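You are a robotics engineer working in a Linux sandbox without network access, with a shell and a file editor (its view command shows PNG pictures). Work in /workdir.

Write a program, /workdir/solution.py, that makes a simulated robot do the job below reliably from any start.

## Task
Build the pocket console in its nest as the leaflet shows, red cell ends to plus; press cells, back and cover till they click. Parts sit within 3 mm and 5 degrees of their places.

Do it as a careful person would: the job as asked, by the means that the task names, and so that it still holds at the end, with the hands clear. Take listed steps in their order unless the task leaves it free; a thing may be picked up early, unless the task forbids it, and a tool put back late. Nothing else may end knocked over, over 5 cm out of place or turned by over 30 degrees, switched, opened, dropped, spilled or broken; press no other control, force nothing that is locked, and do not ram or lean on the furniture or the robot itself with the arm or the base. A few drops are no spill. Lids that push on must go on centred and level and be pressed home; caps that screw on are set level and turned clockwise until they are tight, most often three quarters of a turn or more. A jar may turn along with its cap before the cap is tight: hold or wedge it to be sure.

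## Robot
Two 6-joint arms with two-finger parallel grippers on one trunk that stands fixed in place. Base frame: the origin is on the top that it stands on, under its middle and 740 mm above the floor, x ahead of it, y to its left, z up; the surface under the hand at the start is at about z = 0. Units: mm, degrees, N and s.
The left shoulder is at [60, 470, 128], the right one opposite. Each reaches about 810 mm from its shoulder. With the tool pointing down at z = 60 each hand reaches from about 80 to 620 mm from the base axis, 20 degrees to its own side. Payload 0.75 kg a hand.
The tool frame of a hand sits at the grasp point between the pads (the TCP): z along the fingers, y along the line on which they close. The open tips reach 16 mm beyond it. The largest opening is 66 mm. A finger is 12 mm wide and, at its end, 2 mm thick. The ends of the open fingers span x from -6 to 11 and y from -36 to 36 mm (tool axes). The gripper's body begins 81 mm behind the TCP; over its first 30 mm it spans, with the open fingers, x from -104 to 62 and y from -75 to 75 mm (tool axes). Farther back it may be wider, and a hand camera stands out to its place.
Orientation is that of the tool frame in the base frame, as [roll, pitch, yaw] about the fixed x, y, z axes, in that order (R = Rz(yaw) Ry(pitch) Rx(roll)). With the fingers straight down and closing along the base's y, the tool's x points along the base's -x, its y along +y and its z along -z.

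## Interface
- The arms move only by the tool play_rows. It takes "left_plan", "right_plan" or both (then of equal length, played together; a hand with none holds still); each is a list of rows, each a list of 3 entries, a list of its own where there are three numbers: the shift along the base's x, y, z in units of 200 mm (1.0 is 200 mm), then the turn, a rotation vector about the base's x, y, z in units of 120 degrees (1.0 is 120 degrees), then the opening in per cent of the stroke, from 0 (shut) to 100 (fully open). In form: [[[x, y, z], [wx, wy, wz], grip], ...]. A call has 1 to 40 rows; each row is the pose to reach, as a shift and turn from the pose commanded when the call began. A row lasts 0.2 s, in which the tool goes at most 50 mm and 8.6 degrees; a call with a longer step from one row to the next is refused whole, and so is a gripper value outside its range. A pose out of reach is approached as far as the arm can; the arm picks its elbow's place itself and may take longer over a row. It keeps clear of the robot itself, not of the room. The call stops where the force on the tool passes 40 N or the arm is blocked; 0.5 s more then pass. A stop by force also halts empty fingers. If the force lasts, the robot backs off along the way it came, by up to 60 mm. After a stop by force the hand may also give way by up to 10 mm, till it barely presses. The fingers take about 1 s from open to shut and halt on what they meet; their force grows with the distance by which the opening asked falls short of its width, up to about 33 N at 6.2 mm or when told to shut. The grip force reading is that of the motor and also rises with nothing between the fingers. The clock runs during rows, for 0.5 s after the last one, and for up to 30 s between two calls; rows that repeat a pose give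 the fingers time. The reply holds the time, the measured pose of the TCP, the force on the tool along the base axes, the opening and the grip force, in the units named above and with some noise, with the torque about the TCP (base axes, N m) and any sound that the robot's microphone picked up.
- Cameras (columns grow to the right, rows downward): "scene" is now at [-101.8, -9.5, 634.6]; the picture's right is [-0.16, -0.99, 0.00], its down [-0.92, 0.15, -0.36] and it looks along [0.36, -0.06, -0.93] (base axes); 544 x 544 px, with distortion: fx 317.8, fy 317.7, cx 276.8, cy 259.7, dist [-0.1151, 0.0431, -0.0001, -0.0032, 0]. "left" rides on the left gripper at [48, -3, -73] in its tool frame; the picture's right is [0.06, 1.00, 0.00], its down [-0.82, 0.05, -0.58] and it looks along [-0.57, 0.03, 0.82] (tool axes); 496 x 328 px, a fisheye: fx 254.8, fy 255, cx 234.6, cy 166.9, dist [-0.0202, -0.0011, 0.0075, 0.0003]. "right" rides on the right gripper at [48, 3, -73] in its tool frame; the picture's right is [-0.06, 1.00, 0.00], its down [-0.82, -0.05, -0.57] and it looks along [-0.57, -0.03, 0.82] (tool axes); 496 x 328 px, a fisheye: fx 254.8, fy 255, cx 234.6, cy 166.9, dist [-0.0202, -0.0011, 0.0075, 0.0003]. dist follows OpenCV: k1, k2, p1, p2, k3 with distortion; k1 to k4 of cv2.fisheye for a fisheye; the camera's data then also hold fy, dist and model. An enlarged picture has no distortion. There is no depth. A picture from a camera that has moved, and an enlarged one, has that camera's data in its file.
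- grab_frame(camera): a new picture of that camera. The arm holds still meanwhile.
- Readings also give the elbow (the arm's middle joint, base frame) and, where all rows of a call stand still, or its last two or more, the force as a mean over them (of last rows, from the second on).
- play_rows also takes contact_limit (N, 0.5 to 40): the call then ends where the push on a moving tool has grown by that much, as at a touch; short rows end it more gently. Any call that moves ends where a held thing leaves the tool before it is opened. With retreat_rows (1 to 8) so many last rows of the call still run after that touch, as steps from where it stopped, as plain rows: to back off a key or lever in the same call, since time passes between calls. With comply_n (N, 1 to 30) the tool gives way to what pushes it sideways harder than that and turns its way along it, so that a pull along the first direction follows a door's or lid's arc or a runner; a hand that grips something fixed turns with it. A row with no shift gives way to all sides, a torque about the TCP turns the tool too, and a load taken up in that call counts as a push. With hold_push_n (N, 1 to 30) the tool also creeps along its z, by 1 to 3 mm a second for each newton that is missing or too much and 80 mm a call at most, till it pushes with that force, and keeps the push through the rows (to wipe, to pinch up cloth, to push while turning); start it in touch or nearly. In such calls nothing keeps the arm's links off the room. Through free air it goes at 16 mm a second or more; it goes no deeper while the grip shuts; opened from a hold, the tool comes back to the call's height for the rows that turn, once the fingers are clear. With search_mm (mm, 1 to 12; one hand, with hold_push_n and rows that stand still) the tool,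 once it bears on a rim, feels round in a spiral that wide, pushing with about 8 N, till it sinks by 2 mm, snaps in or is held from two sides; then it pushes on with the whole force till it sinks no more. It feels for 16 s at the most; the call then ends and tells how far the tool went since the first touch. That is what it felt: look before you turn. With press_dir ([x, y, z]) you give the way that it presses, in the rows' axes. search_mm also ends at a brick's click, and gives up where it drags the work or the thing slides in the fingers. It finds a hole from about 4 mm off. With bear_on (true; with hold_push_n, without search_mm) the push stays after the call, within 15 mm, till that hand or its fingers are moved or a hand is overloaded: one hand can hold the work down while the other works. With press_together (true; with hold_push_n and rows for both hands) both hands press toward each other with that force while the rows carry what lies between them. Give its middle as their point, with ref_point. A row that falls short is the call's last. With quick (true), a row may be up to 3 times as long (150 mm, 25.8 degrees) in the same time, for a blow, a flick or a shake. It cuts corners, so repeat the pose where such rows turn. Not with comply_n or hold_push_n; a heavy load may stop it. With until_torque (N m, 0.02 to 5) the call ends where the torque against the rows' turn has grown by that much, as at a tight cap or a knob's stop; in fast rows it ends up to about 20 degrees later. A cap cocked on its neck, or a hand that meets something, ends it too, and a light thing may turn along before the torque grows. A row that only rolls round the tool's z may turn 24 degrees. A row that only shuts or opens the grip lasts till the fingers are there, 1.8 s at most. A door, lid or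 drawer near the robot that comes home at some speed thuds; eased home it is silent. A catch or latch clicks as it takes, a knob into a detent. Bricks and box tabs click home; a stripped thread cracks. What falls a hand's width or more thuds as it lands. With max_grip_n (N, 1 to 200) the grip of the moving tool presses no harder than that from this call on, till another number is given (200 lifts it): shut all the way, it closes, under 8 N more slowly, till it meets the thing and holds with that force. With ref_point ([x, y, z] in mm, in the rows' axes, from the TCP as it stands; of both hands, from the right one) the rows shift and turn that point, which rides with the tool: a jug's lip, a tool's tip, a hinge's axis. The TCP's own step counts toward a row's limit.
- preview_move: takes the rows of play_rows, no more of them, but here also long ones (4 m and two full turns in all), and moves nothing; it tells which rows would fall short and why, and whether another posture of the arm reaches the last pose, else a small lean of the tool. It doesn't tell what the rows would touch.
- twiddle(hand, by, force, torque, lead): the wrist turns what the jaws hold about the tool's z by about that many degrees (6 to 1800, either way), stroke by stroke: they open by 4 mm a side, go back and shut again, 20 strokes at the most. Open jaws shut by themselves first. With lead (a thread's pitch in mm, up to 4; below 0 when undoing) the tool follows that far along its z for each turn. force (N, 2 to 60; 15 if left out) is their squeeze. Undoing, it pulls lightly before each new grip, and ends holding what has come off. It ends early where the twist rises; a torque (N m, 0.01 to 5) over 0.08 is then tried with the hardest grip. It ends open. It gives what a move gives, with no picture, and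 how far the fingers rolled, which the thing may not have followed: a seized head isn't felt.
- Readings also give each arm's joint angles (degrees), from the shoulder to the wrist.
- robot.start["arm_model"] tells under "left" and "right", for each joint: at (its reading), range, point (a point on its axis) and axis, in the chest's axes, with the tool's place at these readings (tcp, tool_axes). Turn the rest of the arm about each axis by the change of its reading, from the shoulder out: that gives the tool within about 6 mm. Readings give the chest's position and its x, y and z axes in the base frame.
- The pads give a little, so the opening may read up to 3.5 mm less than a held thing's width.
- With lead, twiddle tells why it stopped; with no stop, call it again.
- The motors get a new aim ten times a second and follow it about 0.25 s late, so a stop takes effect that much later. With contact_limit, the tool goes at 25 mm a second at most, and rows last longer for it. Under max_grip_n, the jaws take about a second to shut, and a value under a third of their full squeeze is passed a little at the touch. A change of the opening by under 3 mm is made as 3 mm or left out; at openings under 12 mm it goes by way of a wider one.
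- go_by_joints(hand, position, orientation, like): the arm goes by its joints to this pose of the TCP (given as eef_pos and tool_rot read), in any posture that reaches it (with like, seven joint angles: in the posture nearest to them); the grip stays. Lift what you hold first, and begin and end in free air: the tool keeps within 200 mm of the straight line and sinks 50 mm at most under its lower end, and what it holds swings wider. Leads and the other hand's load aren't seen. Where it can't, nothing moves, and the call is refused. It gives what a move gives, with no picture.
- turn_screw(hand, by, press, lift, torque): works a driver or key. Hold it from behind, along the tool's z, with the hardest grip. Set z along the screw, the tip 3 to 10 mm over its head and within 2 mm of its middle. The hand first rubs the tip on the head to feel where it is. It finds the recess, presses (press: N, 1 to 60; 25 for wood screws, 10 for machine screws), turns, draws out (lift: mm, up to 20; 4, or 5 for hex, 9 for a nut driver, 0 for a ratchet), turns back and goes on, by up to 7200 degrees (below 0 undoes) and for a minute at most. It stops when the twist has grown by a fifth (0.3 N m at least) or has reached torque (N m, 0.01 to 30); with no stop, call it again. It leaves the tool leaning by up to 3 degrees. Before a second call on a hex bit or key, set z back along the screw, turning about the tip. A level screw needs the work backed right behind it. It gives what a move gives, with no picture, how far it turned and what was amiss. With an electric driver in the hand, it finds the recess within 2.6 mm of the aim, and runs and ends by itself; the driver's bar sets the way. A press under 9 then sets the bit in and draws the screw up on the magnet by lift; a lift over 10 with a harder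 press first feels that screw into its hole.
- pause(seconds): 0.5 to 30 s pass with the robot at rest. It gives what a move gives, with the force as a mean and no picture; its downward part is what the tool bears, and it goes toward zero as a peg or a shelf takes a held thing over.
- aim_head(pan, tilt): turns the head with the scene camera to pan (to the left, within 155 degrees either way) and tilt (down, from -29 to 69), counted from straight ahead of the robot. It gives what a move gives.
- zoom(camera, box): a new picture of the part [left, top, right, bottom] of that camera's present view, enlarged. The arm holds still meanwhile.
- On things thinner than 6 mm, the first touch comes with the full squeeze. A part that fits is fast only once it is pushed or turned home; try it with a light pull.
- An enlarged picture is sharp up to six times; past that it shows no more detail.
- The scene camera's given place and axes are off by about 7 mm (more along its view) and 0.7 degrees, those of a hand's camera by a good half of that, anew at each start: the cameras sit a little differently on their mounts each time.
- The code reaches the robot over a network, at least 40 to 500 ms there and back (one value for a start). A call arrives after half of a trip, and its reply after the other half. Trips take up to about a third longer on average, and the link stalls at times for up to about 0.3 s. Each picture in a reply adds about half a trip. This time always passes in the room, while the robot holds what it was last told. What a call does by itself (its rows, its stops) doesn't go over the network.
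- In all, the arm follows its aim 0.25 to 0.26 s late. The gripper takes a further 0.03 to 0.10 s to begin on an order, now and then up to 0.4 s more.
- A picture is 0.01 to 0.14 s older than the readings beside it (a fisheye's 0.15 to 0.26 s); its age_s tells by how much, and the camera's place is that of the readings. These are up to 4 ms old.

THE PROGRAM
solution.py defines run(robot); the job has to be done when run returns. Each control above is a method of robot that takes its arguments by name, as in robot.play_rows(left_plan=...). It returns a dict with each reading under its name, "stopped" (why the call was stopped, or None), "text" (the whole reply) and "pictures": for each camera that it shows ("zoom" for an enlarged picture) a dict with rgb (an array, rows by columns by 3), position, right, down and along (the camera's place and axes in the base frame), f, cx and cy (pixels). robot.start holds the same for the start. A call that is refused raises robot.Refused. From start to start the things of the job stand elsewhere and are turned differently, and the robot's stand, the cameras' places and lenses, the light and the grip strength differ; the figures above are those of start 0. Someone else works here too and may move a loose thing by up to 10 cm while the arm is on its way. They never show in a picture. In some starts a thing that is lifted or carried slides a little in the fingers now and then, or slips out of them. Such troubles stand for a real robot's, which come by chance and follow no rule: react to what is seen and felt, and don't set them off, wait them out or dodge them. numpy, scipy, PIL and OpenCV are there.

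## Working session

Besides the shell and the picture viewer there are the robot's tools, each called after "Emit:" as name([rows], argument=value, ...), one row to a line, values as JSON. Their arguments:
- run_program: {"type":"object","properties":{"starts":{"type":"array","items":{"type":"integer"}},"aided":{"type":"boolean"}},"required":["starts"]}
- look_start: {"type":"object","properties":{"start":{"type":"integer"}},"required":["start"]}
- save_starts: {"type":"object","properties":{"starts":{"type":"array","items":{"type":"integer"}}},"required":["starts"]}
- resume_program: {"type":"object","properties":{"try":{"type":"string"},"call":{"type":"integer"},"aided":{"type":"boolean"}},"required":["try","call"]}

Start 0 reads:
time: 0.0
left_eef_pos: [290.5, -0.9, 230.0]
left_tool_rot: [179.9, -0.1, 180.0]
left_ft_force: [-0.5, 1.1, 0.5]
left_ft_torque: [-0.04, 0.0, -0.02]
left_grip_width: 66.1
left_finger_force: 0.0
left_joint angles: [63.9, 46.5, 0.0, 16.0, 0.0, 117.6, 63.9]
left_elbow: [174.1, 238.1, 291.2]
right_eef_pos: [304.0, -287.8, 316.3]
right_tool_rot: [-179.7, -0.3, -179.9]
right_ft_force: [-0.6, -0.1, -0.3]
right_ft_torque: [0.02, 0.0, 0.02]
right_grip_width: 66.1
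right_finger_force: 0.0
right_joint angles: [36.8, -7.9, 0.0, 81.9, 0.0, 106.5, 36.6]
right_elbow: [74.0, -458.9, 433.0]
chest position: [0.1, 0.0, 127.9]
chest axes: [[1.0, 0.0004, 0.0], [-0.0004, 1.0, 0.0], [0.0, 0.0, 1.0]]
head pan, tilt: [-9.3, 68.8]
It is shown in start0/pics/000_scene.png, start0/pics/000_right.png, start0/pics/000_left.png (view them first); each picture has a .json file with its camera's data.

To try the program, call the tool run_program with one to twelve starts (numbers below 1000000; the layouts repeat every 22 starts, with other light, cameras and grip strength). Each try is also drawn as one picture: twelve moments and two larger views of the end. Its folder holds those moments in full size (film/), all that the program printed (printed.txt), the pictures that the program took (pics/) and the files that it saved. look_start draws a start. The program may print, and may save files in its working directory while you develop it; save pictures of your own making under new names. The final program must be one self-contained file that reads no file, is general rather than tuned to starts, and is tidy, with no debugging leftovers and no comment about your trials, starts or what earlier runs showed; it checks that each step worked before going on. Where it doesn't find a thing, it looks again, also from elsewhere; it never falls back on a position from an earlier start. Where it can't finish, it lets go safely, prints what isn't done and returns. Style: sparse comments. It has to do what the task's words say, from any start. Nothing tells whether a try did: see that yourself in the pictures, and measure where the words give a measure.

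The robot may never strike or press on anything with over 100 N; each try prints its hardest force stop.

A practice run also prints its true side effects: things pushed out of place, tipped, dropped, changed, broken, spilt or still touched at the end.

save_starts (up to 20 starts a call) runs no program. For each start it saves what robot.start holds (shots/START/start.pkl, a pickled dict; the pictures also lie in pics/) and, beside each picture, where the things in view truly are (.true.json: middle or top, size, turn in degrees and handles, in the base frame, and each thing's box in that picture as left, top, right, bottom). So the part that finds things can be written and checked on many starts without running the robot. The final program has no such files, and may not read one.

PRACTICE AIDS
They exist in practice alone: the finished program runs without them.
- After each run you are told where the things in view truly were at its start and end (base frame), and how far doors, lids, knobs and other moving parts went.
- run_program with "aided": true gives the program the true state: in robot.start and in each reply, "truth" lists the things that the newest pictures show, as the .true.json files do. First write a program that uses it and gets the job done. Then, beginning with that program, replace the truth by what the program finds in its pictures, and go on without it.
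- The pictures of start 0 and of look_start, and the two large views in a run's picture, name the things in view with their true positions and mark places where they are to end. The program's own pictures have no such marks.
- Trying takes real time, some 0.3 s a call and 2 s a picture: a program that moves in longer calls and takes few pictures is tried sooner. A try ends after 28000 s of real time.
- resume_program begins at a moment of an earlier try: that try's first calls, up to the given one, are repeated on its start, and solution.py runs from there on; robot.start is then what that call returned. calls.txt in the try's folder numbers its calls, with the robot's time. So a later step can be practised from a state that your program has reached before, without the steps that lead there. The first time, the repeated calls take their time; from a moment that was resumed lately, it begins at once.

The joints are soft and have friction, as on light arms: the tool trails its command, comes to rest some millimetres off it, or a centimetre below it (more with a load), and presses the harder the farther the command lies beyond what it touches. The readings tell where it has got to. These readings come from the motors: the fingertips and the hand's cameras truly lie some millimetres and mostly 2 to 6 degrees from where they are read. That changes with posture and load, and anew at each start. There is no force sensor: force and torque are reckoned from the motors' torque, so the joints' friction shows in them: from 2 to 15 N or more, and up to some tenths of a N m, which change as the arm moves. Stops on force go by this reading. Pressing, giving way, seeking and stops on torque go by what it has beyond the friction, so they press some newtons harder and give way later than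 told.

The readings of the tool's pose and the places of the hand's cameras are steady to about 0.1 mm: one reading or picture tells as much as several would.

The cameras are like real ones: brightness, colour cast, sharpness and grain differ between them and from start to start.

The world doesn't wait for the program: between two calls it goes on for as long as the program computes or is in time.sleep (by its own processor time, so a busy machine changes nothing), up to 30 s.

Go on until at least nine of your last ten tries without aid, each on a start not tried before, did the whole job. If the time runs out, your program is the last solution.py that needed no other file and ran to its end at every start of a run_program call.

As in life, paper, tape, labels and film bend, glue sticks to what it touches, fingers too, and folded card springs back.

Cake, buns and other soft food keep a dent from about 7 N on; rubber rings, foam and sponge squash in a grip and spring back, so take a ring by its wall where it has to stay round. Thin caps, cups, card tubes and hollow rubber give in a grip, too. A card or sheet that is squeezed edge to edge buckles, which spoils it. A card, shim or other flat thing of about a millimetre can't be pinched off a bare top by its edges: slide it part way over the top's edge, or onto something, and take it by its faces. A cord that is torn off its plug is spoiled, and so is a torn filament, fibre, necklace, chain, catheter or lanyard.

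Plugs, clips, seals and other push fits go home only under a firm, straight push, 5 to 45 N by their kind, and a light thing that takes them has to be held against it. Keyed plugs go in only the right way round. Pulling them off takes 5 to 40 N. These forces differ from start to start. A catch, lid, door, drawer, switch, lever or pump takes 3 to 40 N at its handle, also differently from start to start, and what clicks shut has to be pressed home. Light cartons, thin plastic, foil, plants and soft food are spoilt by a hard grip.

```bash
cd /workdir; ls -laR . | head -50; cat start0/pics/*.json; nproc; free -g; python3 -c "import cv2, scipy, numpy, sys; print(cv2.__version__, scipy.__version__, numpy.__version__, sys.version)"
```

```text
.:
total 16
drwxr-xr-x  4 agent agent 4096 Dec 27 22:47 .
drwxr-xr-x 22 root  root  4096 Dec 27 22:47 ..
drwxr-xr-x  2 agent agent 4096 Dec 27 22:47 pics
drwxr-xr-x  3 agent agent 4096 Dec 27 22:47 start0

./pics:
total 8
drwxr-xr-x 2 agent agent 4096 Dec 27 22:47 .
drwxr-xr-x 4 agent agent 4096 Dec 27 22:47 ..

./start0:
total 12
drwxr-xr-x 3 agent agent 4096 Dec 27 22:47 .
drwxr-xr-x 4 agent agent 4096 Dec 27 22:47 ..
drwxr-xr-x 2 agent agent 4096 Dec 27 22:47 pics

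./start0/pics:
total 868
drwxr-xr-x 2 agent agent   4096 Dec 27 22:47 .
drwxr-xr-x 3 agent agent   4096 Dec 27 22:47 ..
-rw-r--r-- 1 agent agent    271 Jan  1  1970 000_left.json
-rw-r--r-- 1 agent agent 244696 Jan  1  1970 000_left.png
-rw-r--r-- 1 agent agent    274 Jan  1  1970 000_right.json
-rw-r--r-- 1 agent agent 230264 Jan  1  1970 000_right.png
-rw-r--r-- 1 agent agent    274 Jan  1  1970 000_scene.json
-rw-r--r-- 1 agent agent 385268 Jan  1  1970 000_scene.png
{"position": [241.6, -4.1, 303.4], "right": [-0.0588, 0.9983, 0.0028], "down": [0.8172, 0.0465, 0.5746], "along": [0.5735, 0.0361, -0.8185], "f": 254.8, "cx": 234.6, "cy": 166.9, "fy": 255.0, "dist": [-0.0202, -0.0011, 0.0075, 0.0003], "model": "fisheye", "age_s": 0.243}{"position": [255.4, -284.3, 388.7], "right": [0.0588, 0.9982, -0.0051], "down": [0.8198, -0.0453, 0.5707], "along": [0.5695, -0.0378, -0.8211], "f": 254.8, "cx": 234.6, "cy": 166.9, "fy": 255.0, "dist": [-0.0202, -0.0011, 0.0075, 0.0003], "model": "fisheye", "age_s": 0.17}{"position": [-101.8, -9.5, 634.6], "right": [-0.1606, -0.987, 0.0], "down": [-0.9199, 0.1497, -0.3624], "along": [0.3577, -0.0582, -0.932], "f": 317.8, "cx": 276.8, "cy": 259.7, "fy": 317.7, "dist": [-0.1151, 0.0431, -0.0001, -0.0032, 0], "model": "radial", "age_s": 0.041}2
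               total        used        free      shared  buff/cache   available
Mem:               3           0           3           0           0           3
Swap:              0           0           0
4.12.0 1.16.1 2.3.5 3.13.15 (main, Aug  5 2026, 12:25:43) [GCC 15.3.0]
```

View /workdir/start0/pics/000_scene.png

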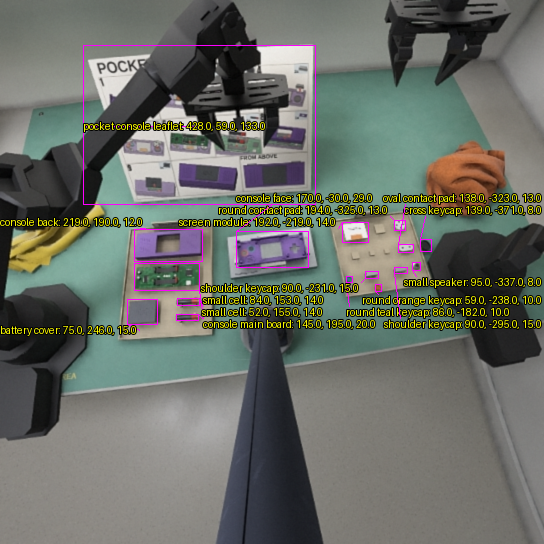

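View /workdir/start0/pics/000_right.png

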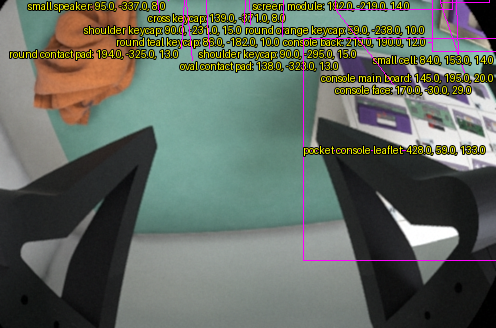

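View /workdir/start0/pics/000_left.png

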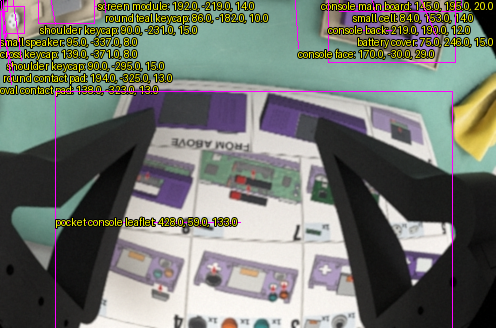

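Emit:
save_starts(starts=[0,1,2,3,4,5,6,7,8,9,10,11,12,13,14,15,16,17,18,19])

```text
shots/0: start.pkl, pics/000_scene.true.json, pics/000_right.true.json, pics/000_left.true.json
shots/1: start.pkl, pics/000_scene.true.json, pics/000_right.true.json, pics/000_left.true.json
shots/2: start.pkl, pics/000_scene.true.json, pics/000_right.true.json, pics/000_left.true.json
shots/3: start.pkl, pics/000_scene.true.json, pics/000_right.true.json, pics/000_left.true.json
shots/4: start.pkl, pics/000_scene.true.json, pics/000_right.true.json, pics/000_left.true.json
shots/5: start.pkl, pics/000_scene.true.json, pics/000_right.true.json, pics/000_left.true.json
shots/6: start.pkl, pics/000_scene.true.json, pics/000_right.true.json, pics/000_left.true.json
shots/7: start.pkl, pics/000_scene.true.json, pics/000_right.true.json, pics/000_left.true.json
shots/8: start.pkl, pics/000_scene.true.json, pics/000_right.true.json, pics/000_left.true.json
shots/9: start.pkl, pics/000_scene.true.json, pics/000_right.true.json, pics/000_left.true.json
shots/10: start.pkl, pics/000_scene.true.json, pics/000_right.true.json, pics/000_left.true.json
shots/11: start.pkl, pics/000_scene.true.json, pics/000_right.true.json, pics/000_left.true.json
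shots/12: start.pkl, pics/000_scene.true.json, pics/000_right.true.json, pics/000_left.true.json
shots/13: start.pkl, pics/000_scene.true.json, pics/000_right.true.json, pics/000_left.true.json
shots/14: start.pkl, pics/000_scene.true.json, pics/000_right.true.json, pics/000_left.true.json
shots/15: start.pkl, pics/000_scene.true.json, pics/000_right.true.json, pics/000_left.true.json
shots/16: start.pkl, pics/000_scene.true.json, pics/000_right.true.json, pics/000_left.true.json
shots/17: start.pkl, pics/000_scene.true.json, pics/000_right.true.json, pics/000_left.true.json
shots/18: start.pkl, pics/000_scene.true.json, pics/000_right.true.json, pics/000_left.true.json
shots/19: start.pkl, pics/000_scene.true.json, pics/000_right.true.json, pics/000_left.true.json
```

Emit:
look_start(start=1)

```text
time: 0.0
left_eef_pos: [352.7, 35.5, 227.4]
left_tool_rot: [179.3, -0.5, 179.9]
left_ft_force: [0.9, -2.1, 1.7]
left_ft_torque: [0.21, 0.08, -0.01]
left_grip_width: 65.9
left_finger_force: 0.0
left_joint angles: [56.0, 48.1, 0.0, 13.5, 0.1, 119.3, 55.9]
left_elbow: [207.2, 251.9, 284.0]
right_eef_pos: [306.8, -284.4, 270.1]
right_tool_rot: [-179.7, -0.4, -179.9]
right_ft_force: [0.0, 0.5, 0.0]
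right_ft_torque: [-0.03, -0.02, 0.01]
right_grip_width: 65.9
right_finger_force: 0.1
right_joint angles: [37.0, -8.8, 0.0, 91.9, 0.0, 97.4, 36.8]
right_elbow: [70.1, -462.2, 434.0]
chest position: [0.1, -0.1, 128.2]
chest axes: [[1.0, 0.0, 0.0], [0.0, 1.0, 0.0], [0.0, 0.0, 1.0]]
head pan, tilt: [-3.0, 69.2]
pictures: runs/002_start1/pics/000_scene.png, runs/002_start1/pics/000_right.png, runs/002_start1/pics/000_left.png
```

```bash
cd /workdir; ls -R shots/0 runs; cat shots/0/pics/000_scene.true.json; echo; python3 -c "
import pickle
d=pickle.load(open('shots/0/start.pkl','rb'))
for k,v in d.items():
    if k=='pictures':
        for kk,vv in v.items(): print(kk,{a:(b.shape if a=='rgb' else b) for a,b in vv.items()})
    else: print(k,':',v)
"
```

```text
runs:
002_start1

runs/002_start1:
pics

runs/002_start1/pics:
000_left.json
000_left.png
000_right.json
000_right.png
000_scene.json
000_scene.png

shots/0:
pics
start.pkl

shots/0/pics:
000_left.json
000_left.png
000_left.true.json
000_right.json
000_right.png
000_right.true.json
000_scene.json
000_scene.png
000_scene.true.json
{"time_s": 0.0, "things": [{"name": "screen module", "centre": [192.0, -219.0, 14.0], "size": [50.0, 40.0, 7.0], "yaw": -90.0, "tilt": 0, "foot_top_z": [10.0, 17.0], "box": [342, 222, 368, 242]}, {"name": "small speaker", "centre": [95.0, -337.0, 8.0], "size": [18.0, 18.0, 8.0], "yaw": 138.0, "tilt": 0, "foot_top_z": [4.0, 12.0], "box": [412, 262, 420, 270]}, {"name": "cross keycap", "centre": [139.0, -371.0, 8.0], "size": [25.0, 25.0, 11.0], "yaw": -45.0, "tilt": 15, "foot_top_z": [-2.0, 18.0], "box": [420, 239, 431, 251]}, {"name": "round orange keycap", "centre": [59.0, -238.0, 10.0], "size": [13.0, 13.0, 11.0], "yaw": 62.0, "tilt": 6, "foot_top_z": [4.0, 16.0], "box": [375, 284, 381, 291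]}, {"name": "round teal keycap", "centre": [86.0, -182.0, 10.0], "size": [13.0, 13.0, 11.0], "yaw": -112.0, "tilt": 0, "foot_top_z": [4.0, 15.0], "box": [346, 276, 352, 282]}, {"name": "shoulder keycap", "centre": [90.0, -231.0, 15.0], "size": [26.0, 8.0, 9.0], "yaw": -90.0, "tilt": 0, "foot_top_z": [10.0, 19.0], "box": [365, 271, 378, 278]}, {"name": "shoulder keycap", "centre": [90.0, -295.0, 15.0], "size": [26.0, 8.0, 9.0], "yaw": -90.0, "tilt": 0, "foot_top_z": [10.0, 19.0], "box": [394, 267, 407, 273]}, {"name": "round contact pad", "centre": [194.0, -325.0, 13.0], "size": [24.0, 24.0, 6.0], "yaw": -90.0, "tilt": 0, "foot_top_z": [10.0, 16.0], "box": [394, 220, 405, 230]}, {"name": "oval contact pad", "centre": [138.0, -323.0, 13.0], "size": [32.0, 15.0, 6.0], "yaw": -90.0, "tilt": 0, "foot_top_z": [10.0, 16.0], "box": [398, 244, 413, 252]}, {"name": "console main board", "centre": [145.0, 195.0, 20.0], "size": [134.0, 48.0, 11.0], "yaw": -94.0, "tilt": 0, "foot_top_z": [14.0, 25.0], "box": [134, 263, 199, 290]}, {"name": "small cell", "centre": [84.0, 153.0, 14.0], "size": [44.0, 10.0, 10.0], "yaw": -94.0, "tilt": 0, "foot_top_z": [9.0, 19.0], "box": [177, 298, 199, 305]}, {"name": "small cell", "centre": [52.0, 155.0, 14.0], "size": [44.0, 10.0, 10.0], "yaw": -94.0, "tilt": 0, "foot_top_z": [9.0, 19.0], "box": [176, 314, 198, 320]}, {"name": "console back", "centre": [219.0, 190.0, 12.0], "size": [144.0, 58.0, 17.0], "yaw": -94.0, "tilt": 0, "foot_top_z": [4.0, 21.0], "box": [134, 229, 202, 261]}, {"name": "battery cover", "centre": [75.0, 246.0, 15.0], "size": [57.0, 47.0, 7.0], "yaw": -94.0, "tilt": 0, "foot_top_z": [12.0, 19.0], "box": [127, 299, 157, 324]}, {"name": "pocket console leaflet", "centre": [428.0, 59.0, 133.0], "size": [420.0, 193.0, 265.0], "yaw":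 -94.0, "tilt": 0, "foot_top_z": [0.0, 265.0], "box": [83, 45, 315, 204]}, {"name": "console face", "centre": [170.0, -30.0, 29.0], "size": [144.0, 58.0, 17.0], "yaw": -90.0, "tilt": 0, "foot_top_z": [20.0, 37.0], "box": [236, 231, 308, 267]}]}
stopped : None
text : time: 0.0
left_eef_pos: [290.5, -0.9, 230.0]
left_tool_rot: [179.9, -0.1, 180.0]
left_ft_force: [-0.5, 1.1, 0.5]
left_ft_torque: [-0.04, 0.0, -0.02]
left_grip_width: 66.1
left_finger_force: 0.0
left_joint angles: [63.9, 46.5, 0.0, 16.0, 0.0, 117.6, 63.9]
left_elbow: [174.1, 238.1, 291.2]
right_eef_pos: [304.0, -287.8, 316.3]
right_tool_rot: [-179.7, -0.3, -179.9]
right_ft_force: [-0.6, -0.1, -0.3]
right_ft_torque: [0.02, 0.0, 0.02]
right_grip_width: 66.1
right_finger_force: 0.0
right_joint angles: [36.8, -7.9, 0.0, 81.9, 0.0, 106.5, 36.6]
right_elbow: [74.0, -458.9, 433.0]
chest position: [0.1, 0.0, 127.9]
chest axes: [[1.0, 0.0004, 0.0], [-0.0004, 1.0, 0.0], [0.0, 0.0, 1.0]]
head pan, tilt: [-9.3, 68.8]
time : 0.0
left_eef_pos : [290.5, -0.9, 230.0]
left_tool_rot : [179.9, -0.1, 180.0]
left_ft_force : [-0.5, 1.1, 0.5]
left_ft_torque : [-0.04, 0.0, -0.02]
left_grip_width : 66.1
left_finger_force : 0.0
left_joint angles : [63.9, 46.5, 0.0, 16.0, 0.0, 117.6, 63.9]
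left_elbow : [174.1, 238.1, 291.2]
right_eef_pos : [304.0, -287.8, 316.3]
right_tool_rot : [-179.7, -0.3, -179.9]
right_ft_force : [-0.6, -0.1, -0.3]
right_ft_torque : [0.02, 0.0, 0.02]
right_grip_width : 66.1
right_finger_force : 0.0
right_joint angles : [36.8, -7.9, 0.0, 81.9, 0.0, 106.5, 36.6]
right_elbow : [74.0, -458.9, 433.0]
chest position : [0.1, 0.0, 127.9]
chest axes : [[1.0, 0.0004, 0.0], [-0.0004, 1.0, 0.0], [0.0, 0.0, 1.0]]
head pan, tilt : [-9.3, 68.8]
scene {'position': array([-101.8,   -9.5,  634.6]), 'right': array([-0.1606, -0.987 ,  0.    ]), 'down': array([-0.9199,  0.1497, -0.3624]), 'along': array([ 0.3577, -0.0582, -0.932 ]), 'f': 317.8, 'cx': 276.8, 'cy': 259.7, 'fy': 317.7, 'dist': array([-1.151e-01,  4.310e-02, -1.000e-04, -3.200e-03,  0.000e+00]), 'model': 'radial', 'age_s': 0.041, 'rgb': (544, 544, 3)}
right {'position': array([ 255.4, -284.3,  388.7]), 'right': array([ 0.0588,  0.9982, -0.0051]), 'down': array([ 0.8198, -0.0453,  0.5707]), 'along': array([ 0.5695, -0.0378, -0.8211]), 'f': 254.8, 'cx': 234.6, 'cy': 166.9, 'fy': 255.0, 'dist': array([-0.0202, -0.0011,  0.0075,  0.0003]), 'model': 'fisheye', 'age_s': 0.17, 'rgb': (328, 496, 3)}
left {'position': array([241.6,  -4.1, 303.4]), 'right': array([-0.0588,  0.9983,  0.0028]), 'down': array([0.8172, 0.0465, 0.5746]), 'along': array([ 0.5735,  0.0361, -0.8185]), 'f': 254.8, 'cx': 234.6, 'cy': 166.9, 'fy': 255.0, 'dist': array([-0.0202, -0.0011,  0.0075,  0.0003]), 'model': 'fisheye', 'age_s': 0.243, 'rgb': (328, 496, 3)}
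arm_model : {'left': {'at': [63.93, 46.53, 0.0, 15.98, 0.05, 117.63, 63.88], 'range': [[-175.0, 175.0], [-104.0, 70.0], [0.0, 0.0], [2.0, 178.0], [-175.0, 175.0], [-105.0, 126.0], [-175.0, 175.0]], 'point': [[60.0, 470.0, -48.0], [60.0, 470.0, 0.0], [60.0, 470.0, 0.0], [173.7, 237.6, 163.2], [251.7, 78.3, 255.5], [290.7, -1.4, 301.7], [290.5, -1.2, 196.9]], 'axis': [[0.0, 0.0, -1.0], [0.8982, 0.4395, 0.0], [0.0, 0.0, 0.0], [0.8982, 0.4395, 0.0], [-0.3899, 0.7968, -0.4615], [0.8984, 0.4392, -0.0007], [0.0018, -0.002, 1.0]], 'slides': [False, False, False, False, False, False, False], 'tcp': [290.4, -1.0, 101.9], 'tool_axes': [[-1.0, 0.0004, 0.001], [0.0004, 1.0, 0.002], [-0.001, 0.002, -1.0]]}, 'right': {'at': [36.78, -7.93, 0.0, 81.95, -0.04, 106.5, 36.62], 'range': [[-175.0, 175.0], [-104.0, 70.0], [0.0, 0.0], [2.0, 178.0], [-175.0, 175.0], [-105.0, 126.0], [-175.0, 175.0]], 'point': [[60.0, -470.0, -48.0], [60.0, -470.0, 0.0], [60.0, -470.0, 0.0], [74.1, -459.5, 305.4], [228.1, -344.3, 360.5], [305.1, -286.8, 388.0], [304.3, -287.4, 283.3]], 'axis': [[0.0, 0.0, 1.0], [-0.5988, 0.8009, 0.0], [0.0, 0.0, 0.0], [-0.5988, 0.8009, 0.0], [0.7699, 0.5756, 0.2754], [-0.5986, 0.801, -0.0007], [-0.0068, -0.006, -1.0]], 'slides': [False, False, False, False, False, False, False], 'tcp': [303.8, -288.0, 188.3], 'tool_axes': [[-1.0, -0.0017, 0.006], [-0.0018, 1.0, -0.006], [-0.006, -0.006, -1.0]]}}
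```

View /workdir/runs/002_start1/pics/000_scene.png

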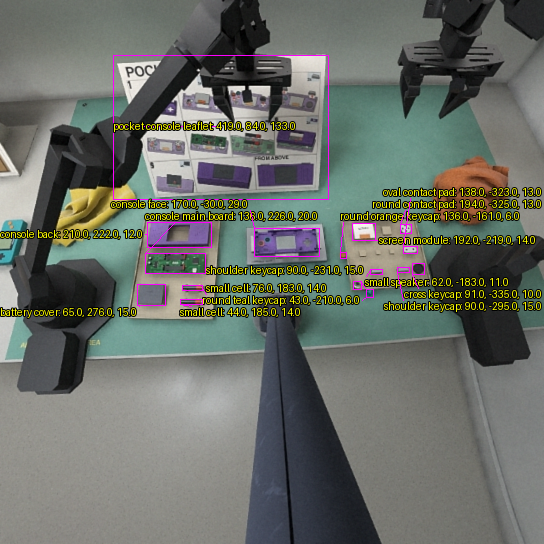

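```bash
cd /workdir; python3 -c "
import json,collections,pickle
T=collections.defaultdict(list)
for s in range(20):
    d=json.load(open(f'shots/{s}/pics/000_scene.true.json'))
    for t in d['things']: T[t['name']].append((s,t['centre'],t['size'],t['yaw'],t['tilt'],t['foot_top_z']))
for k,v in T.items():
    print(k)
    for x in v: print('  ',*x)
for s in range(20):
    d=pickle.load(open(f'shots/{s}/start.pkl','rb'))
    print(s,d['left_eef_pos'],d['right_eef_pos'],d['head pan, tilt'],d['chest position'],d['pictures']['scene']['position'],d['pictures']['scene']['f'],d['pictures']['left']['f'],d['pictures']['left']['rgb'].shape)
"
```

```text
Traceback (most recent call last):
  File "<string>", line 6, in <module>
    for t in d['things']: T[t['name']].append((s,t['centre'],t['size'],t['yaw'],t['tilt'],t['foot_top_z']))
                                                             ~^^^^^^^^
KeyError: 'size'
```

```bash
cd /workdir; python3 -c "
import json,collections,pickle
T=collections.defaultdict(list)
for s in range(20):
    d=json.load(open(f'shots/{s}/pics/000_scene.true.json'))
    for t in d['things']:
        if 'size' not in t: print(s,t); continue
        T[t['name']].append((s,t['centre'],t['size'],t['yaw'],t['tilt'],t['foot_top_z']))
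for k,v in T.items():
    print(k, v[0][2])
    print('   '+' | '.join(f'{x[0]}:{int(x[1][0])},{int(x[1][1])},{int(x[1][2])} y{int(x[3])}'+(f' t{x[4]}' if x[4] else '')+(f' s{x[2]}' if x[2]!=v[0][2] else '') for x in v))
for s in range(20):
    d=pickle.load(open(f'shots/{s}/start.pkl','rb'))
    print(s,d['left_eef_pos'],d['right_eef_pos'],d['head pan, tilt'],d['chest position'],d['pictures']['scene']['position'],d['pictures']['scene']['f'],d['pictures']['left']['f'],d['pictures']['left']['rgb'].shape)
"
```

```text
3 {'name': 'yellow cloth', 'centre': [290.0, 486.0, 16.0], 'corners': [[200.0, 511.0, 4.0], [325.0, 347.0, 5.0], [409.0, 468.0, 19.0], [255.0, 588.0, 14.0]], 'top_z': 45.0, 'own_corners': [[265.0, 555.0, 1.0], [214.0, 472.0, 1.0], [344.0, 367.0, 1.0], [384.0, 545.0, 1.0]], 'lies_open': 0.34, 'box': [40, 177, 138, 255]}
9 {'name': 'yellow cloth', 'centre': [290.0, 486.0, 16.0], 'corners': [[200.0, 511.0, 4.0], [325.0, 347.0, 5.0], [409.0, 468.0, 19.0], [255.0, 588.0, 14.0]], 'top_z': 45.0, 'own_corners': [[265.0, 555.0, 1.0], [214.0, 472.0, 1.0], [344.0, 367.0, 1.0], [384.0, 545.0, 1.0]], 'lies_open': 0.34, 'box': [52, 214, 143, 287]}
10 {'name': 'yellow cloth', 'centre': [290.0, 486.0, 16.0], 'corners': [[200.0, 511.0, 4.0], [325.0, 347.0, 5.0], [409.0, 468.0, 19.0], [255.0, 588.0, 14.0]], 'top_z': 45.0, 'own_corners': [[265.0, 555.0, 1.0], [214.0, 472.0, 1.0], [344.0, 367.0, 1.0], [384.0, 545.0, 1.0]], 'lies_open': 0.34, 'box': [66, 175, 154, 245]}
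13 {'name': 'yellow cloth', 'centre': [289.0, 487.0, 16.0], 'corners': [[199.0, 511.0, 4.0], [325.0, 347.0, 5.0], [408.0, 468.0, 19.0], [254.0, 589.0, 14.0]], 'top_z': 45.0, 'own_corners': [[265.0, 555.0, 1.0], [214.0, 472.0, 1.0], [344.0, 367.0, 1.0], [384.0, 545.0, 1.0]], 'lies_open': 0.34, 'box': [47, 167, 144, 243]}
13 {'name': 'orange t-shirt', 'centre': [299.0, -530.0, 30.0], 'corners': [[205.0, -435.0, 15.0], [288.0, -636.0, 13.0], [411.0, -566.0, 6.0], [299.0, -430.0, 9.0]], 'top_z': 88.0, 'own_corners': [[221.0, -509.0, 2.0], [288.0, -559.0, 5.0], [286.0, -615.0, 1.0], [243.0, -441.0, 1.0]], 'lies_open': 0.18, 'neck': [396.0, -555.0, 9.0], 'box': [436, 162, 516, 233]}
14 {'name': 'yellow cloth', 'centre': [289.0, 487.0, 16.0], 'corners': [[199.0, 511.0, 4.0], [325.0, 347.0, 5.0], [408.0, 468.0, 19.0], [254.0, 589.0, 14.0]], 'top_z': 45.0, 'own_corners': [[265.0, 555.0, 1.0], [214.0, 472.0, 1.0], [344.0, 367.0, 1.0], [384.0, 545.0, 1.0]], 'lies_open': 0.34, 'box': [28, 219, 127, 300]}
14 {'name': 'orange t-shirt', 'centre': [299.0, -530.0, 30.0], 'corners': [[205.0, -435.0, 15.0], [288.0, -636.0, 13.0], [411.0, -566.0, 6.0], [299.0, -430.0, 9.0]], 'top_z': 88.0, 'own_corners': [[221.0, -509.0, 2.0], [288.0, -559.0, 5.0], [286.0, -615.0, 1.0], [243.0, -441.0, 1.0]], 'lies_open': 0.18, 'neck': [396.0, -555.0, 9.0], 'box': [419, 192, 493, 261]}
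screen module [50.0, 40.0, 7.0]
   0:192,-219,14 y-90 | 1:192,-219,14 y-90 | 2:192,-219,14 y-90 | 3:195,-216,14 y-89 | 4:192,-219,14 y-90 | 5:188,-221,14 y-90 | 6:192,-219,14 y-90 | 7:192,-219,14 y-90 | 8:190,-220,14 y-91 | 9:192,-219,14 y-90 | 10:192,-219,14 y-90 | 11:192,-169,14 y-90 | 12:192,-219,14 y-90 | 13:178,-218,14 y-87 | 14:192,-219,14 y-90 | 15:192,-219,14 y-90 | 16:192,-219,14 y-90 | 17:192,-219,14 y-90 | 18:192,-219,14 y-90 | 19:192,-219,14 y-90
small speaker [18.0, 18.0, 8.0]
   0:95,-337,8 y138 | 1:62,-183,11 y61 t22 | 2:44,-255,9 y-2 t52 | 3:110,-347,8 y47 | 4:58,-172,14 y23 | 5:170,-167,9 y-175 t60 | 6:61,-190,11 y-177 t24 | 7:111,-178,12 y36 t32 | 8:125,-177,12 y-76 t32 | 9:132,-366,9 y-117 t49 | 10:187,-275,14 y29 | 11:43,-121,9 y129 t43 | 12:62,-339,11 y-168 t22 | 13:52,-194,8 y113 | 14:141,-282,14 y-87 | 15:31,-193,4 y9 t180 | 16:178,-164,9 y-179 t52 | 17:65,-349,11 y-17 t24 | 18:95,-192,8 y-81 | 19:87,-346,8 y-23
cross keycap [25.0, 25.0, 11.0]
   0:139,-371,8 y-45 t15 | 1:91,-335,10 y82 | 2:139,-193,13 y-163 t22 | 3:199,-276,16 y-89 | 4:98,-162,10 y-178 t39 | 5:191,-281,16 y-90 | 6:194,-279,16 y-90 | 7:57,-213,14 y53 t42 | 8:121,-273,10 y-162 t3 | 9:194,-279,16 y-90 | 10:141,-163,11 y146 t56 | 11:92,-317,11 y-175 t49 | 12:128,-251,14 y-112 t37 | 13:111,-179,14 y145 t41 | 14:77,-186,10 y-63 | 15:194,-279,16 y-90 | 16:194,-279,16 y-90 | 17:69,-187,10 y8 | 18:194,-279,16 y-90 | 19:43,-225,11 y-105 t44
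round orange keycap [13.0, 13.0, 11.0]
   0:59,-238,10 y62 t6 | 1:136,-161,6 y-33 | 2:59,-189,10 y93 t6 | 3:84,-186,10 y4 t90 | 4:239,-180,6 y92 | 5:223,-163,6 y91 | 6:121,-217,10 y68 | 7:239,-187,6 y-69 | 8:87,-180,10 y112 | 9:52,-204,16 y30 | 10:74,-335,10 y165 | 11:77,-130,10 y-17 | 12:206,-181,10 y-90 t71 | 13:126,-248,16 y-87 | 14:61,-337,10 y176 | 15:161,-278,10 y27 | 16:154,-277,10 y1 t71 | 17:188,-159,6 y-12 t71 | 18:174,-162,6 y36 | 19:86,-197,10 y-114
round teal keycap [13.0, 13.0, 11.0]
   0:86,-182,10 y-112 | 1:43,-210,6 y55 t74 | 2:103,-349,10 y98 | 3:190,-160,6 y-10 t71 | 4:195,-297,10 y91 t71 | 5:70,-345,10 y-14 | 6:69,-335,10 y149 | 7:65,-290,10 y-79 | 8:61,-305,10 y-154 | 9:123,-224,10 y88 | 10:72,-197,10 y69 | 11:58,-207,10 y64 t6 | 12:69,-164,6 y-104 t16 | 13:181,-297,10 y2 t90 | 14:44,-250,6 y-85 t84 | 15:133,-179,10 y-44 t6 | 16:69,-349,10 y-104 t71 | 17:112,-186,10 y-180 t71 | 18:58,-161,6 y140 | 19:158,-223,10 y-116 t90
shoulder keycap [26.0, 8.0, 9.0]
   0:90,-231,15 y-90 | 0:90,-295,15 y-90 | 1:90,-231,15 y-90 | 1:90,-295,15 y-90 | 2:90,-231,15 y-90 | 2:90,-295,15 y-90 | 3:93,-231,15 y-89 | 3:95,-295,15 y-89 | 4:90,-231,15 y-90 | 4:90,-295,15 y-90 | 5:86,-233,15 y-90 | 5:86,-297,15 y-90 | 6:90,-231,15 y-90 | 6:90,-295,15 y-90 | 7:90,-231,15 y-90 | 7:90,-295,15 y-90 | 8:88,-230,15 y-91 | 8:87,-294,15 y-91 | 9:90,-231,15 y-90 | 9:90,-295,15 y-90 | 10:90,-231,15 y-90 | 10:90,-295,15 y-90 | 11:90,-181,15 y-90 | 11:90,-245,15 y-90 | 12:90,-231,15 y-90 | 12:90,-295,15 y-90 | 13:76,-235,15 y-87 | 13:80,-299,15 y-87 | 14:90,-231,15 y-90 | 14:90,-295,15 y-90 | 15:90,-231,15 y-90 | 15:90,-295,15 y-90 | 16:90,-231,15 y-90 | 16:90,-295,15 y-90 | 17:90,-231,15 y-90 | 17:90,-295,15 y-90 | 18:90,-231,15 y-90 | 18:90,-295,15 y-90 | 19:90,-231,15 y-90 | 19:90,-295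,15 y-90
round contact pad [24.0, 24.0, 6.0]
   0:194,-325,13 y-90 | 1:194,-325,13 y-90 | 2:194,-325,13 y-90 | 3:200,-322,13 y-89 | 4:194,-325,13 y-90 | 5:191,-327,13 y-90 | 6:194,-325,13 y-90 | 7:194,-325,13 y-90 | 8:191,-326,13 y-91 | 9:194,-325,13 y-90 | 10:194,-325,13 y-90 | 11:194,-275,13 y-90 | 12:194,-325,13 y-90 | 13:186,-323,13 y-87 | 14:194,-325,13 y-90 | 15:194,-325,13 y-90 | 16:194,-325,13 y-90 | 17:194,-325,13 y-90 | 18:194,-325,13 y-90 | 19:194,-325,13 y-90
oval contact pad [32.0, 15.0, 6.0]
   0:138,-323,13 y-90 | 1:138,-323,13 y-90 | 2:138,-323,13 y-90 | 3:144,-322,13 y-89 | 4:138,-323,13 y-90 | 5:135,-325,13 y-90 | 6:138,-323,13 y-90 | 7:138,-323,13 y-90 | 8:135,-323,13 y-91 | 9:138,-323,13 y-90 | 10:138,-323,13 y-90 | 11:138,-273,13 y-90 | 12:138,-323,13 y-90 | 13:130,-324,13 y-87 | 14:138,-323,13 y-90 | 15:138,-323,13 y-90 | 16:138,-323,13 y-90 | 17:138,-323,13 y-90 | 18:138,-323,13 y-90 | 19:138,-323,13 y-90
console main board [134.0, 48.0, 11.0]
   0:145,195,20 y-94 | 1:136,226,20 y-93 | 2:160,186,20 y-92 | 3:158,196,20 y-83 | 4:140,185,20 y-93 | 5:157,199,20 y-90 | 6:147,196,20 y-81 | 7:151,212,20 y-107 | 8:137,198,20 y-85 | 9:132,227,20 y-91 | 10:138,216,20 y-68 | 11:145,248,20 y-95 | 12:160,216,20 y-101 | 13:150,211,20 y-111 | 14:147,205,20 y-103 | 15:131,191,20 y-85 | 16:137,250,20 y-72 | 17:134,199,20 y-100 | 18:153,208,20 y-97 | 19:127,195,20 y-89
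small cell [44.0, 10.0, 10.0]
   0:84,153,14 y-94 | 0:52,155,14 y-94 | 1:76,183,14 y-93 | 1:44,185,14 y-93 | 2:100,142,14 y-92 | 2:68,143,14 y-92 | 3:107,143,14 y-83 | 3:75,139,14 y-83 | 4:80,143,14 y-93 | 4:48,145,14 y-93 | 5:99,152,14 y-90 | 5:67,152,14 y-90 | 6:97,142,14 y-81 | 6:66,137,14 y-81 | 7:82,185,14 y-107 | 7:52,195,14 y-107 | 8:83,147,14 y-85 | 8:51,143,14 y-85 | 9:73,182,14 y-91 | 9:41,182,14 y-91 | 10:101,152,14 y-68 | 10:72,140,14 y-68 | 11:83,207,14 y-95 | 11:51,210,14 y-95 | 12:95,181,14 y-101 | 12:63,187,14 y-101 | 13:80,189,14 y-111 | 13:50,200,14 y-111 | 14:80,173,14 y-103 | 14:49,180,14 y-103 | 15:77,140,14 y-85 | 15:45,138,14 y-85 | 16:96,188,14 y-72 | 16:66,178,14 y-72 | 17:69,163,14 y-100 | 17:38,168,14 y-100 | 18:90,170,14 y-97 | 18:58,174,14 y-97 | 19:70,148,14 y-89 | 19:38,147,14 y-89
console back [144.0, 58.0, 17.0]
   0:219,190,12 y-94 | 1:210,222,12 y-93 | 2:234,183,12 y-92 | 3:232,206,12 y-83 | 4:214,181,12 y-93 | 5:231,199,12 y-90 | 6:220,208,12 y-81 | 7:227,172,12 y78 | 8:210,205,12 y-85 | 9:206,226,12 y-91 | 10:207,243,12 y-68 | 11:219,242,12 y-95 | 12:233,202,12 y-101 | 13:219,184,12 y-111 | 14:219,189,12 y-103 | 15:205,197,12 y-85 | 16:207,273,12 y-72 | 17:207,186,12 y-100 | 18:226,199,12 y-97 | 19:201,197,12 y-89
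battery cover [57.0, 47.0, 7.0]
   0:75,246,15 y-94 | 1:65,276,15 y-93 | 2:88,234,15 y-92 | 3:79,232,15 y-83 | 4:69,236,15 y-93 | 5:83,244,15 y-90 | 6:67,230,15 y-81 | 7:94,278,15 y-107 | 8:59,237,15 y-85 | 9:58,274,15 y-91 | 10:52,231,15 y-68 | 11:75,300,15 y-95 | 12:96,274,15 y-101 | 13:98,280,15 y-111 | 14:84,266,15 y-103 | 15:53,231,15 y-85 | 16:52,270,15 y-72 | 17:69,256,15 y-100 | 18:85,263,15 y-97 | 19:52,240,15 y-89
pocket console leaflet [420.0, 193.0, 265.0]
   0:428,59,133 y-94 | 1:419,84,133 y-91 | 2:430,-2,133 y-82 | 4:430,20,133 y-87 | 5:430,-27,133 y-87 | 6:433,-83,133 y-81 | 7:426,-77,133 y-92 | 8:417,-77,133 y-81 | 9:430,-29,133 y-97 | 11:414,-60,133 y-92 | 12:415,-142,133 y-77 | 15:419,-69,133 y-79 | 16:423,-100,133 y-85 | 17:429,-36,133 y-93 | 18:419,52,133 y-85 | 19:420,3,133 y-86
console face [144.0, 58.0, 17.0]
   0:170,-30,29 y-90 | 1:170,-30,29 y-90 | 2:170,-30,29 y-90 | 4:170,-30,29 y-90 | 5:170,-30,29 y-90 | 6:170,-30,29 y-90 | 7:170,-30,29 y-90 | 8:170,-30,29 y-90 | 11:170,20,29 y-90 | 12:170,-30,29 y-90 | 15:170,-30,29 y-90 | 16:170,-30,29 y-90 | 17:170,-30,29 y-90 | 18:170,-30,29 y-90 | 19:170,-30,29 y-90
key tray [190.0, 180.0, 30.0]
   3:144,-263,15 y-89
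teal handheld [120.0, 52.0, 18.0]
   10:220,660,9 y0
0 [290.5, -0.9, 230.0] [304.0, -287.8, 316.3] [-9.3, 68.8] [0.1, 0.0, 127.9] [-101.8   -9.5  634.6] 317.8 254.8 (328, 496, 3)
1 [352.7, 35.5, 227.4] [306.8, -284.4, 270.1] [-3.0, 69.2] [0.1, -0.1, 128.2] [-101.9   -3.   634.1] 293.0 254.8 (328, 496, 3)
2 [289.3, 25.3, 227.5] [280.3, -311.2, 337.2] [-3.0, 57.3] [-0.1, -0.0, 128.0] [-86.   -3.9 647.9] 232.6 254.8 (328, 496, 3)
3 [396.3, 470.6, 248.9] [336.0, -249.9, 253.3] [-2.8, 67.3] [-0.0, 0.0, 128.1] [-99.1  -3.  636.1] 287.4 254.8 (328, 496, 3)
4 [351.9, 45.4, 227.2] [311.0, -280.2, 335.6] [2.9, 67.1] [-0.0, -0.1, 128.0] [-98.8   3.  636.3] 231.9 254.8 (328, 496, 3)
5 [286.7, 47.6, 267.5] [390.2, -384.8, 272.6] [-6.3, 61.1] [0.0, 0.1, 127.9] [-91.   -7.5 643.2] 282.7 254.8 (328, 496, 3)
6 [290.3, 7.9, 227.7] [314.3, -313.1, 252.1] [-6.1, 64.6] [0.0, 0.1, 127.9] [-95.7  -6.8 639. ] 291.6 254.8 (328, 496, 3)
7 [352.6, 37.9, 227.2] [309.5, -282.0, 339.9] [-1.9, 68.8] [0.1, -0.1, 128.1] [-100.1   -2.   632. ] 285.3 254.8 (328, 496, 3)
8 [352.0, 42.9, 227.8] [303.1, -288.6, 308.8] [-2.0, 65.9] [0.0, -0.0, 128.1] [-97.1  -2.2 637.7] 298.2 254.8 (328, 496, 3)
9 [396.6, 469.9, 249.9] [355.3, -288.2, 254.0] [-4.3, 62.6] [0.0, 0.1, 128.1] [-92.7  -5.1 641.4] 270.6 254.8 (328, 496, 3)
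10 [396.4, 469.4, 204.6] [304.5, -286.7, 323.9] [-2.0, 68.8] [-0.0, 0.0, 128.0] [-101.1   -2.   634.6] 264.6 254.8 (328, 496, 3)
11 [336.8, 110.8, 229.1] [365.3, -203.6, 229.9] [-0.8, 65.8] [0.1, 0.0, 128.1] [-96.9  -0.9 637.7] 277.7 254.8 (328, 496, 3)
12 [348.2, 65.1, 227.8] [298.3, -293.6, 298.7] [-2.4, 65.3] [0.0, 0.0, 128.0] [-96.3  -2.7 638.3] 273.9 254.8 (328, 496, 3)
13 [397.1, 469.5, 299.2] [345.8, -329.5, 303.6] [-2.1, 68.8] [-0.1, 0.2, 128.0] [-101.1   -2.2  634.6] 291.0 254.8 (328, 496, 3)
14 [395.4, 471.1, 204.4] [276.1, -393.5, 315.8] [-5.7, 61.6] [-0.0, 0.2, 127.9] [-91.7  -6.8 642.5] 292.2 254.8 (328, 496, 3)
15 [289.8, 5.9, 227.2] [358.7, -369.9, 255.6] [0.0, 68.8] [0.0, 0.0, 128.0] [-101.1    0.   634.6] 285.3 254.8 (328, 496, 3)
16 [352.1, 43.1, 227.6] [317.5, -272.9, 302.1] [0.9, 64.4] [0.2, -0.0, 128.1] [-95.    1.  639.3] 248.6 254.8 (328, 496, 3)
17 [352.5, 44.3, 230.8] [291.7, -300.3, 326.3] [-7.6, 66.5] [0.0, 0.1, 128.0] [-98.5  -8.2 637. ] 283.1 254.8 (328, 496, 3)
18 [348.0, 69.0, 228.3] [350.1, -350.1, 284.1] [-1.6, 59.3] [-0.0, -0.1, 127.9] [-88.5  -2.1 645.3] 301.6 254.8 (328, 496, 3)
19 [289.9, 18.6, 228.0] [365.7, -320.1, 285.7] [-9.9, 61.2] [0.0, 0.1, 128.0] [-91.8 -12.  643. ] 274.2 254.8 (328, 496, 3)
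```

```bash
cd /workdir; cat > solution.py <<'EOF'
import numpy as np, pickle, time
from PIL import Image
def run(robot):
    s=robot.start
    print([k for k in s.keys()], [m for m in dir(robot) if not m.startswith('_')])
    l=np.array(s['left_eef_pos']); r=np.array(s['right_eef_pos'])
    dl=np.array([300,450,330])-l; dr=np.array([300,-450,330])-r
    n=12
    out=robot.play_rows(left_plan=[[list(dl*(i+1)/n/200),[0,0,0],100] for i in range(n)],right_plan=[[list(dr*(i+1)/n/200),[0,0,0],100] for i in range(n)])
    print(out['text'], out['pictures'].keys())
    o=robot.grab_frame(camera='scene'); print(o['text'])
    def z(box):
        o=robot.zoom(camera='scene',box=box); p=o['pictures']['zoom']; print(o['text'],{k:(v.shape if k=='rgb' else v) for k,v in p.items()})
    z([80,40,320,210])
    for x in (80,160,235):
        for y in (45,120):
            z([x,y,x+90,y+90])
    z([115,215,220,340]); z([225,205,320,300]); z([330,205,435,305])
EOF
```

```text
(no output)
```

Emit:
run_program(starts=[0], aided=true)

```text
start 0: the program ran to its end; ended at 9 s after 12 calls; force stops 0; side effects: none; picture: runs/003_start0/film.png
truly, at the start (base frame, mm): screen module middle [192.0, -219.0, 14.0], turned -90.0 degrees; small speaker middle [95.0, -337.0, 8.0], turned 138.0 degrees; cross keycap middle [139.0, -371.0, 8.0], turned -45.0 degrees; round orange keycap middle [59.0, -238.0, 10.0], turned 62.0 degrees; round teal keycap middle [86.0, -182.0, 10.0], turned -112.0 degrees; shoulder keycap middle [90.0, -231.0, 15.0], turned -90.0 degrees; shoulder keycap middle [90.0, -295.0, 15.0], turned -90.0 degrees; round contact pad middle [194.0, -325.0, 13.0], turned -90.0 degrees; oval contact pad middle [138.0, -323.0, 13.0],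 turned -90.0 degrees; console main board middle [145.0, 195.0, 20.0], turned -94.0 degrees; small cell middle [84.0, 153.0, 14.0], turned -94.0 degrees; small cell middle [52.0, 155.0, 14.0], turned -94.0 degrees; console back middle [219.0, 190.0, 12.0], turned -94.0 degrees; battery cover middle [75.0, 246.0, 15.0], turned -94.0 degrees; pocket console leaflet middle [428.0, 59.0, 133.0], turned -94.0 degrees; console face middle [170.0, -30.0, 29.0], turned -90.0 degrees
truly, at the end (base frame, mm): screen module middle [192.0, -219.0, 14.0], turned -90.0 degrees; small speaker middle [95.0, -337.0, 8.0], turned 138.0 degrees; cross keycap middle [139.0, -371.0, 8.0], turned -45.0 degrees; round orange keycap middle [59.0, -238.0, 10.0], turned 62.0 degrees; round teal keycap middle [86.0, -182.0, 10.0], turned -112.0 degrees; shoulder keycap middle [90.0, -231.0, 15.0], turned -90.0 degrees; shoulder keycap middle [90.0, -295.0, 15.0], turned -90.0 degrees; round contact pad middle [194.0, -325.0, 13.0], turned -90.0 degrees; oval contact pad middle [138.0, -323.0, 13.0], turned -90.0 degrees; console main board middle [145.0, 195.0, 20.0], turned -94.0 degrees; small cell middle [84.0, 153.0, 14.0], turned -94.0 degrees; small cell middle [52.0, 155.0, 14.0], turned -94.0 degrees; console back middle [219.0, 190.0, 12.0], turned -94.0 degrees; battery cover middle [75.0, 246.0, 15.0], turned -94.0 degrees; orange t-shirt middle [299.0, -530.0, 30.0], its own corners (two of the hem, then the upper outer ends) [[221.0, -509.0, 2.0], [288.0, -559.0, 5.0], [286.0, -615.0, 1.0], [243.0, -441.0, 1.0]], the middle of its top edge [396.0, -555.0, 9.0], 18% lying open; yellow cloth middle [289.0, 487.0, 16.0], its own corners [[265.0, 555.0, 1.0], [214.0, 472.0, 1.0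], [344.0, 367.0, 1.0], [384.0, 545.0, 1.0]], 34% lying open
0.0583, -0.932 ]), 'f': 1697.3, 'cx': 1124.2, 'cy': 1228.1, 'age_s': 0.05, 'rgb': (544, 544, 3)}
5.51 times; it has an f, cx and cy of its own {'position': array([-101.8,   -9.5,  634.6]), 'right': array([-0.161, -0.987,  0.   ]), 'down': array([-0.9199,  0.15  , -0.3624]), 'along': array([ 0.3576, -0.0583, -0.932 ]), 'f': 1750.6, 'cx': 1139.1, 'cy': 816.4, 'age_s': 0.023, 'rgb': (544, 544, 3)}
5.43 times; it has an f, cx and cy of its own {'position': array([-101.8,   -9.5,  634.6]), 'right': array([-0.161, -0.987,  0.   ]), 'down': array([-0.9199,  0.15  , -0.3624]), 'along': array([ 0.3576, -0.0583, -0.932 ]), 'f': 1725.1, 'cx': 678.8, 'cy': 1232.9, 'age_s': 0.029, 'rgb': (544, 544, 3)}
5.75 times; it has an f, cx and cy of its own {'position': array([-101.8,   -9.5,  634.6]), 'right': array([-0.161, -0.987,  0.   ]), 'down': array([-0.9199,  0.15  , -0.3624]), 'along': array([ 0.3576, -0.0583, -0.932 ]), 'f': 1828.2, 'cx': 695.3, 'cy': 830.9, 'age_s': 0.025, 'rgb': (544, 544, 3)}
5.49 times; it has an f, cx and cy of its own {'position': array([-101.8,   -9.5,  634.6]), 'right': array([-0.161, -0.987,  0.   ]), 'down': array([-0.9199,  0.15  , -0.3624]), 'along': array([ 0.3576, -0.0583, -0.932 ]), 'f': 1744.2, 'cx': 249.9, 'cy': 1240.5, 'age_s': 0.032, 'rgb': (544, 544, 3)}
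5.83 times; it has an f, cx and cy of its own {'position': array([-101.8,   -9.5,  634.6]), 'right': array([-0.161, -0.987,  0.   ]), 'down': array([-0.9199,  0.15  , -0.3624]), 'along': array([ 0.3576, -0.0583, -0.932 ]), 'f': 1851.4, 'cx': 250.9, 'cy': 834.5, 'age_s': 0.028, 'rgb': (544, 544, 3)}
4.22 times; it has an f, cx and cy of its own {'position': array([-101.8,   -9.5,  634.6]), 'right': array([-0.161, -0.987,  0.   ]), 'down': array([-0.9199,  0.15  , -0.3624]), 'along': array([ 0.3576, -0.0583, -0.932 ]), 'f': 1341.8, 'cx': 743.7, 'cy': 193.9, 'age_s': 0.037, 'rgb': (544, 544, 3)}
5.69 times; it has an f, cx and cy of its own {'position': array([-101.8,   -9.5,  634.6]), 'right': array([-0.161, -0.987,  0.   ]), 'down': array([-0.9199,  0.15  , -0.3624]), 'along': array([ 0.3576, -0.0583, -0.932 ]), 'f': 1809.0, 'cx': 296.1, 'cy': 313.4, 'age_s': 0.033, 'rgb': (544, 544, 3)}
4.92 times; it has an f, cx and cy of its own {'position': array([-101.8,   -9.5,  634.6]), 'right': array([-0.161, -0.987,  0.   ]), 'down': array([-0.9199,  0.15  , -0.3624]), 'along': array([ 0.3576, -0.0583, -0.932 ]), 'f': 1563.0, 'cx': -262.9, 'cy': 295.9, 'age_s': 0.04, 'rgb': (544, 544, 3)}
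```

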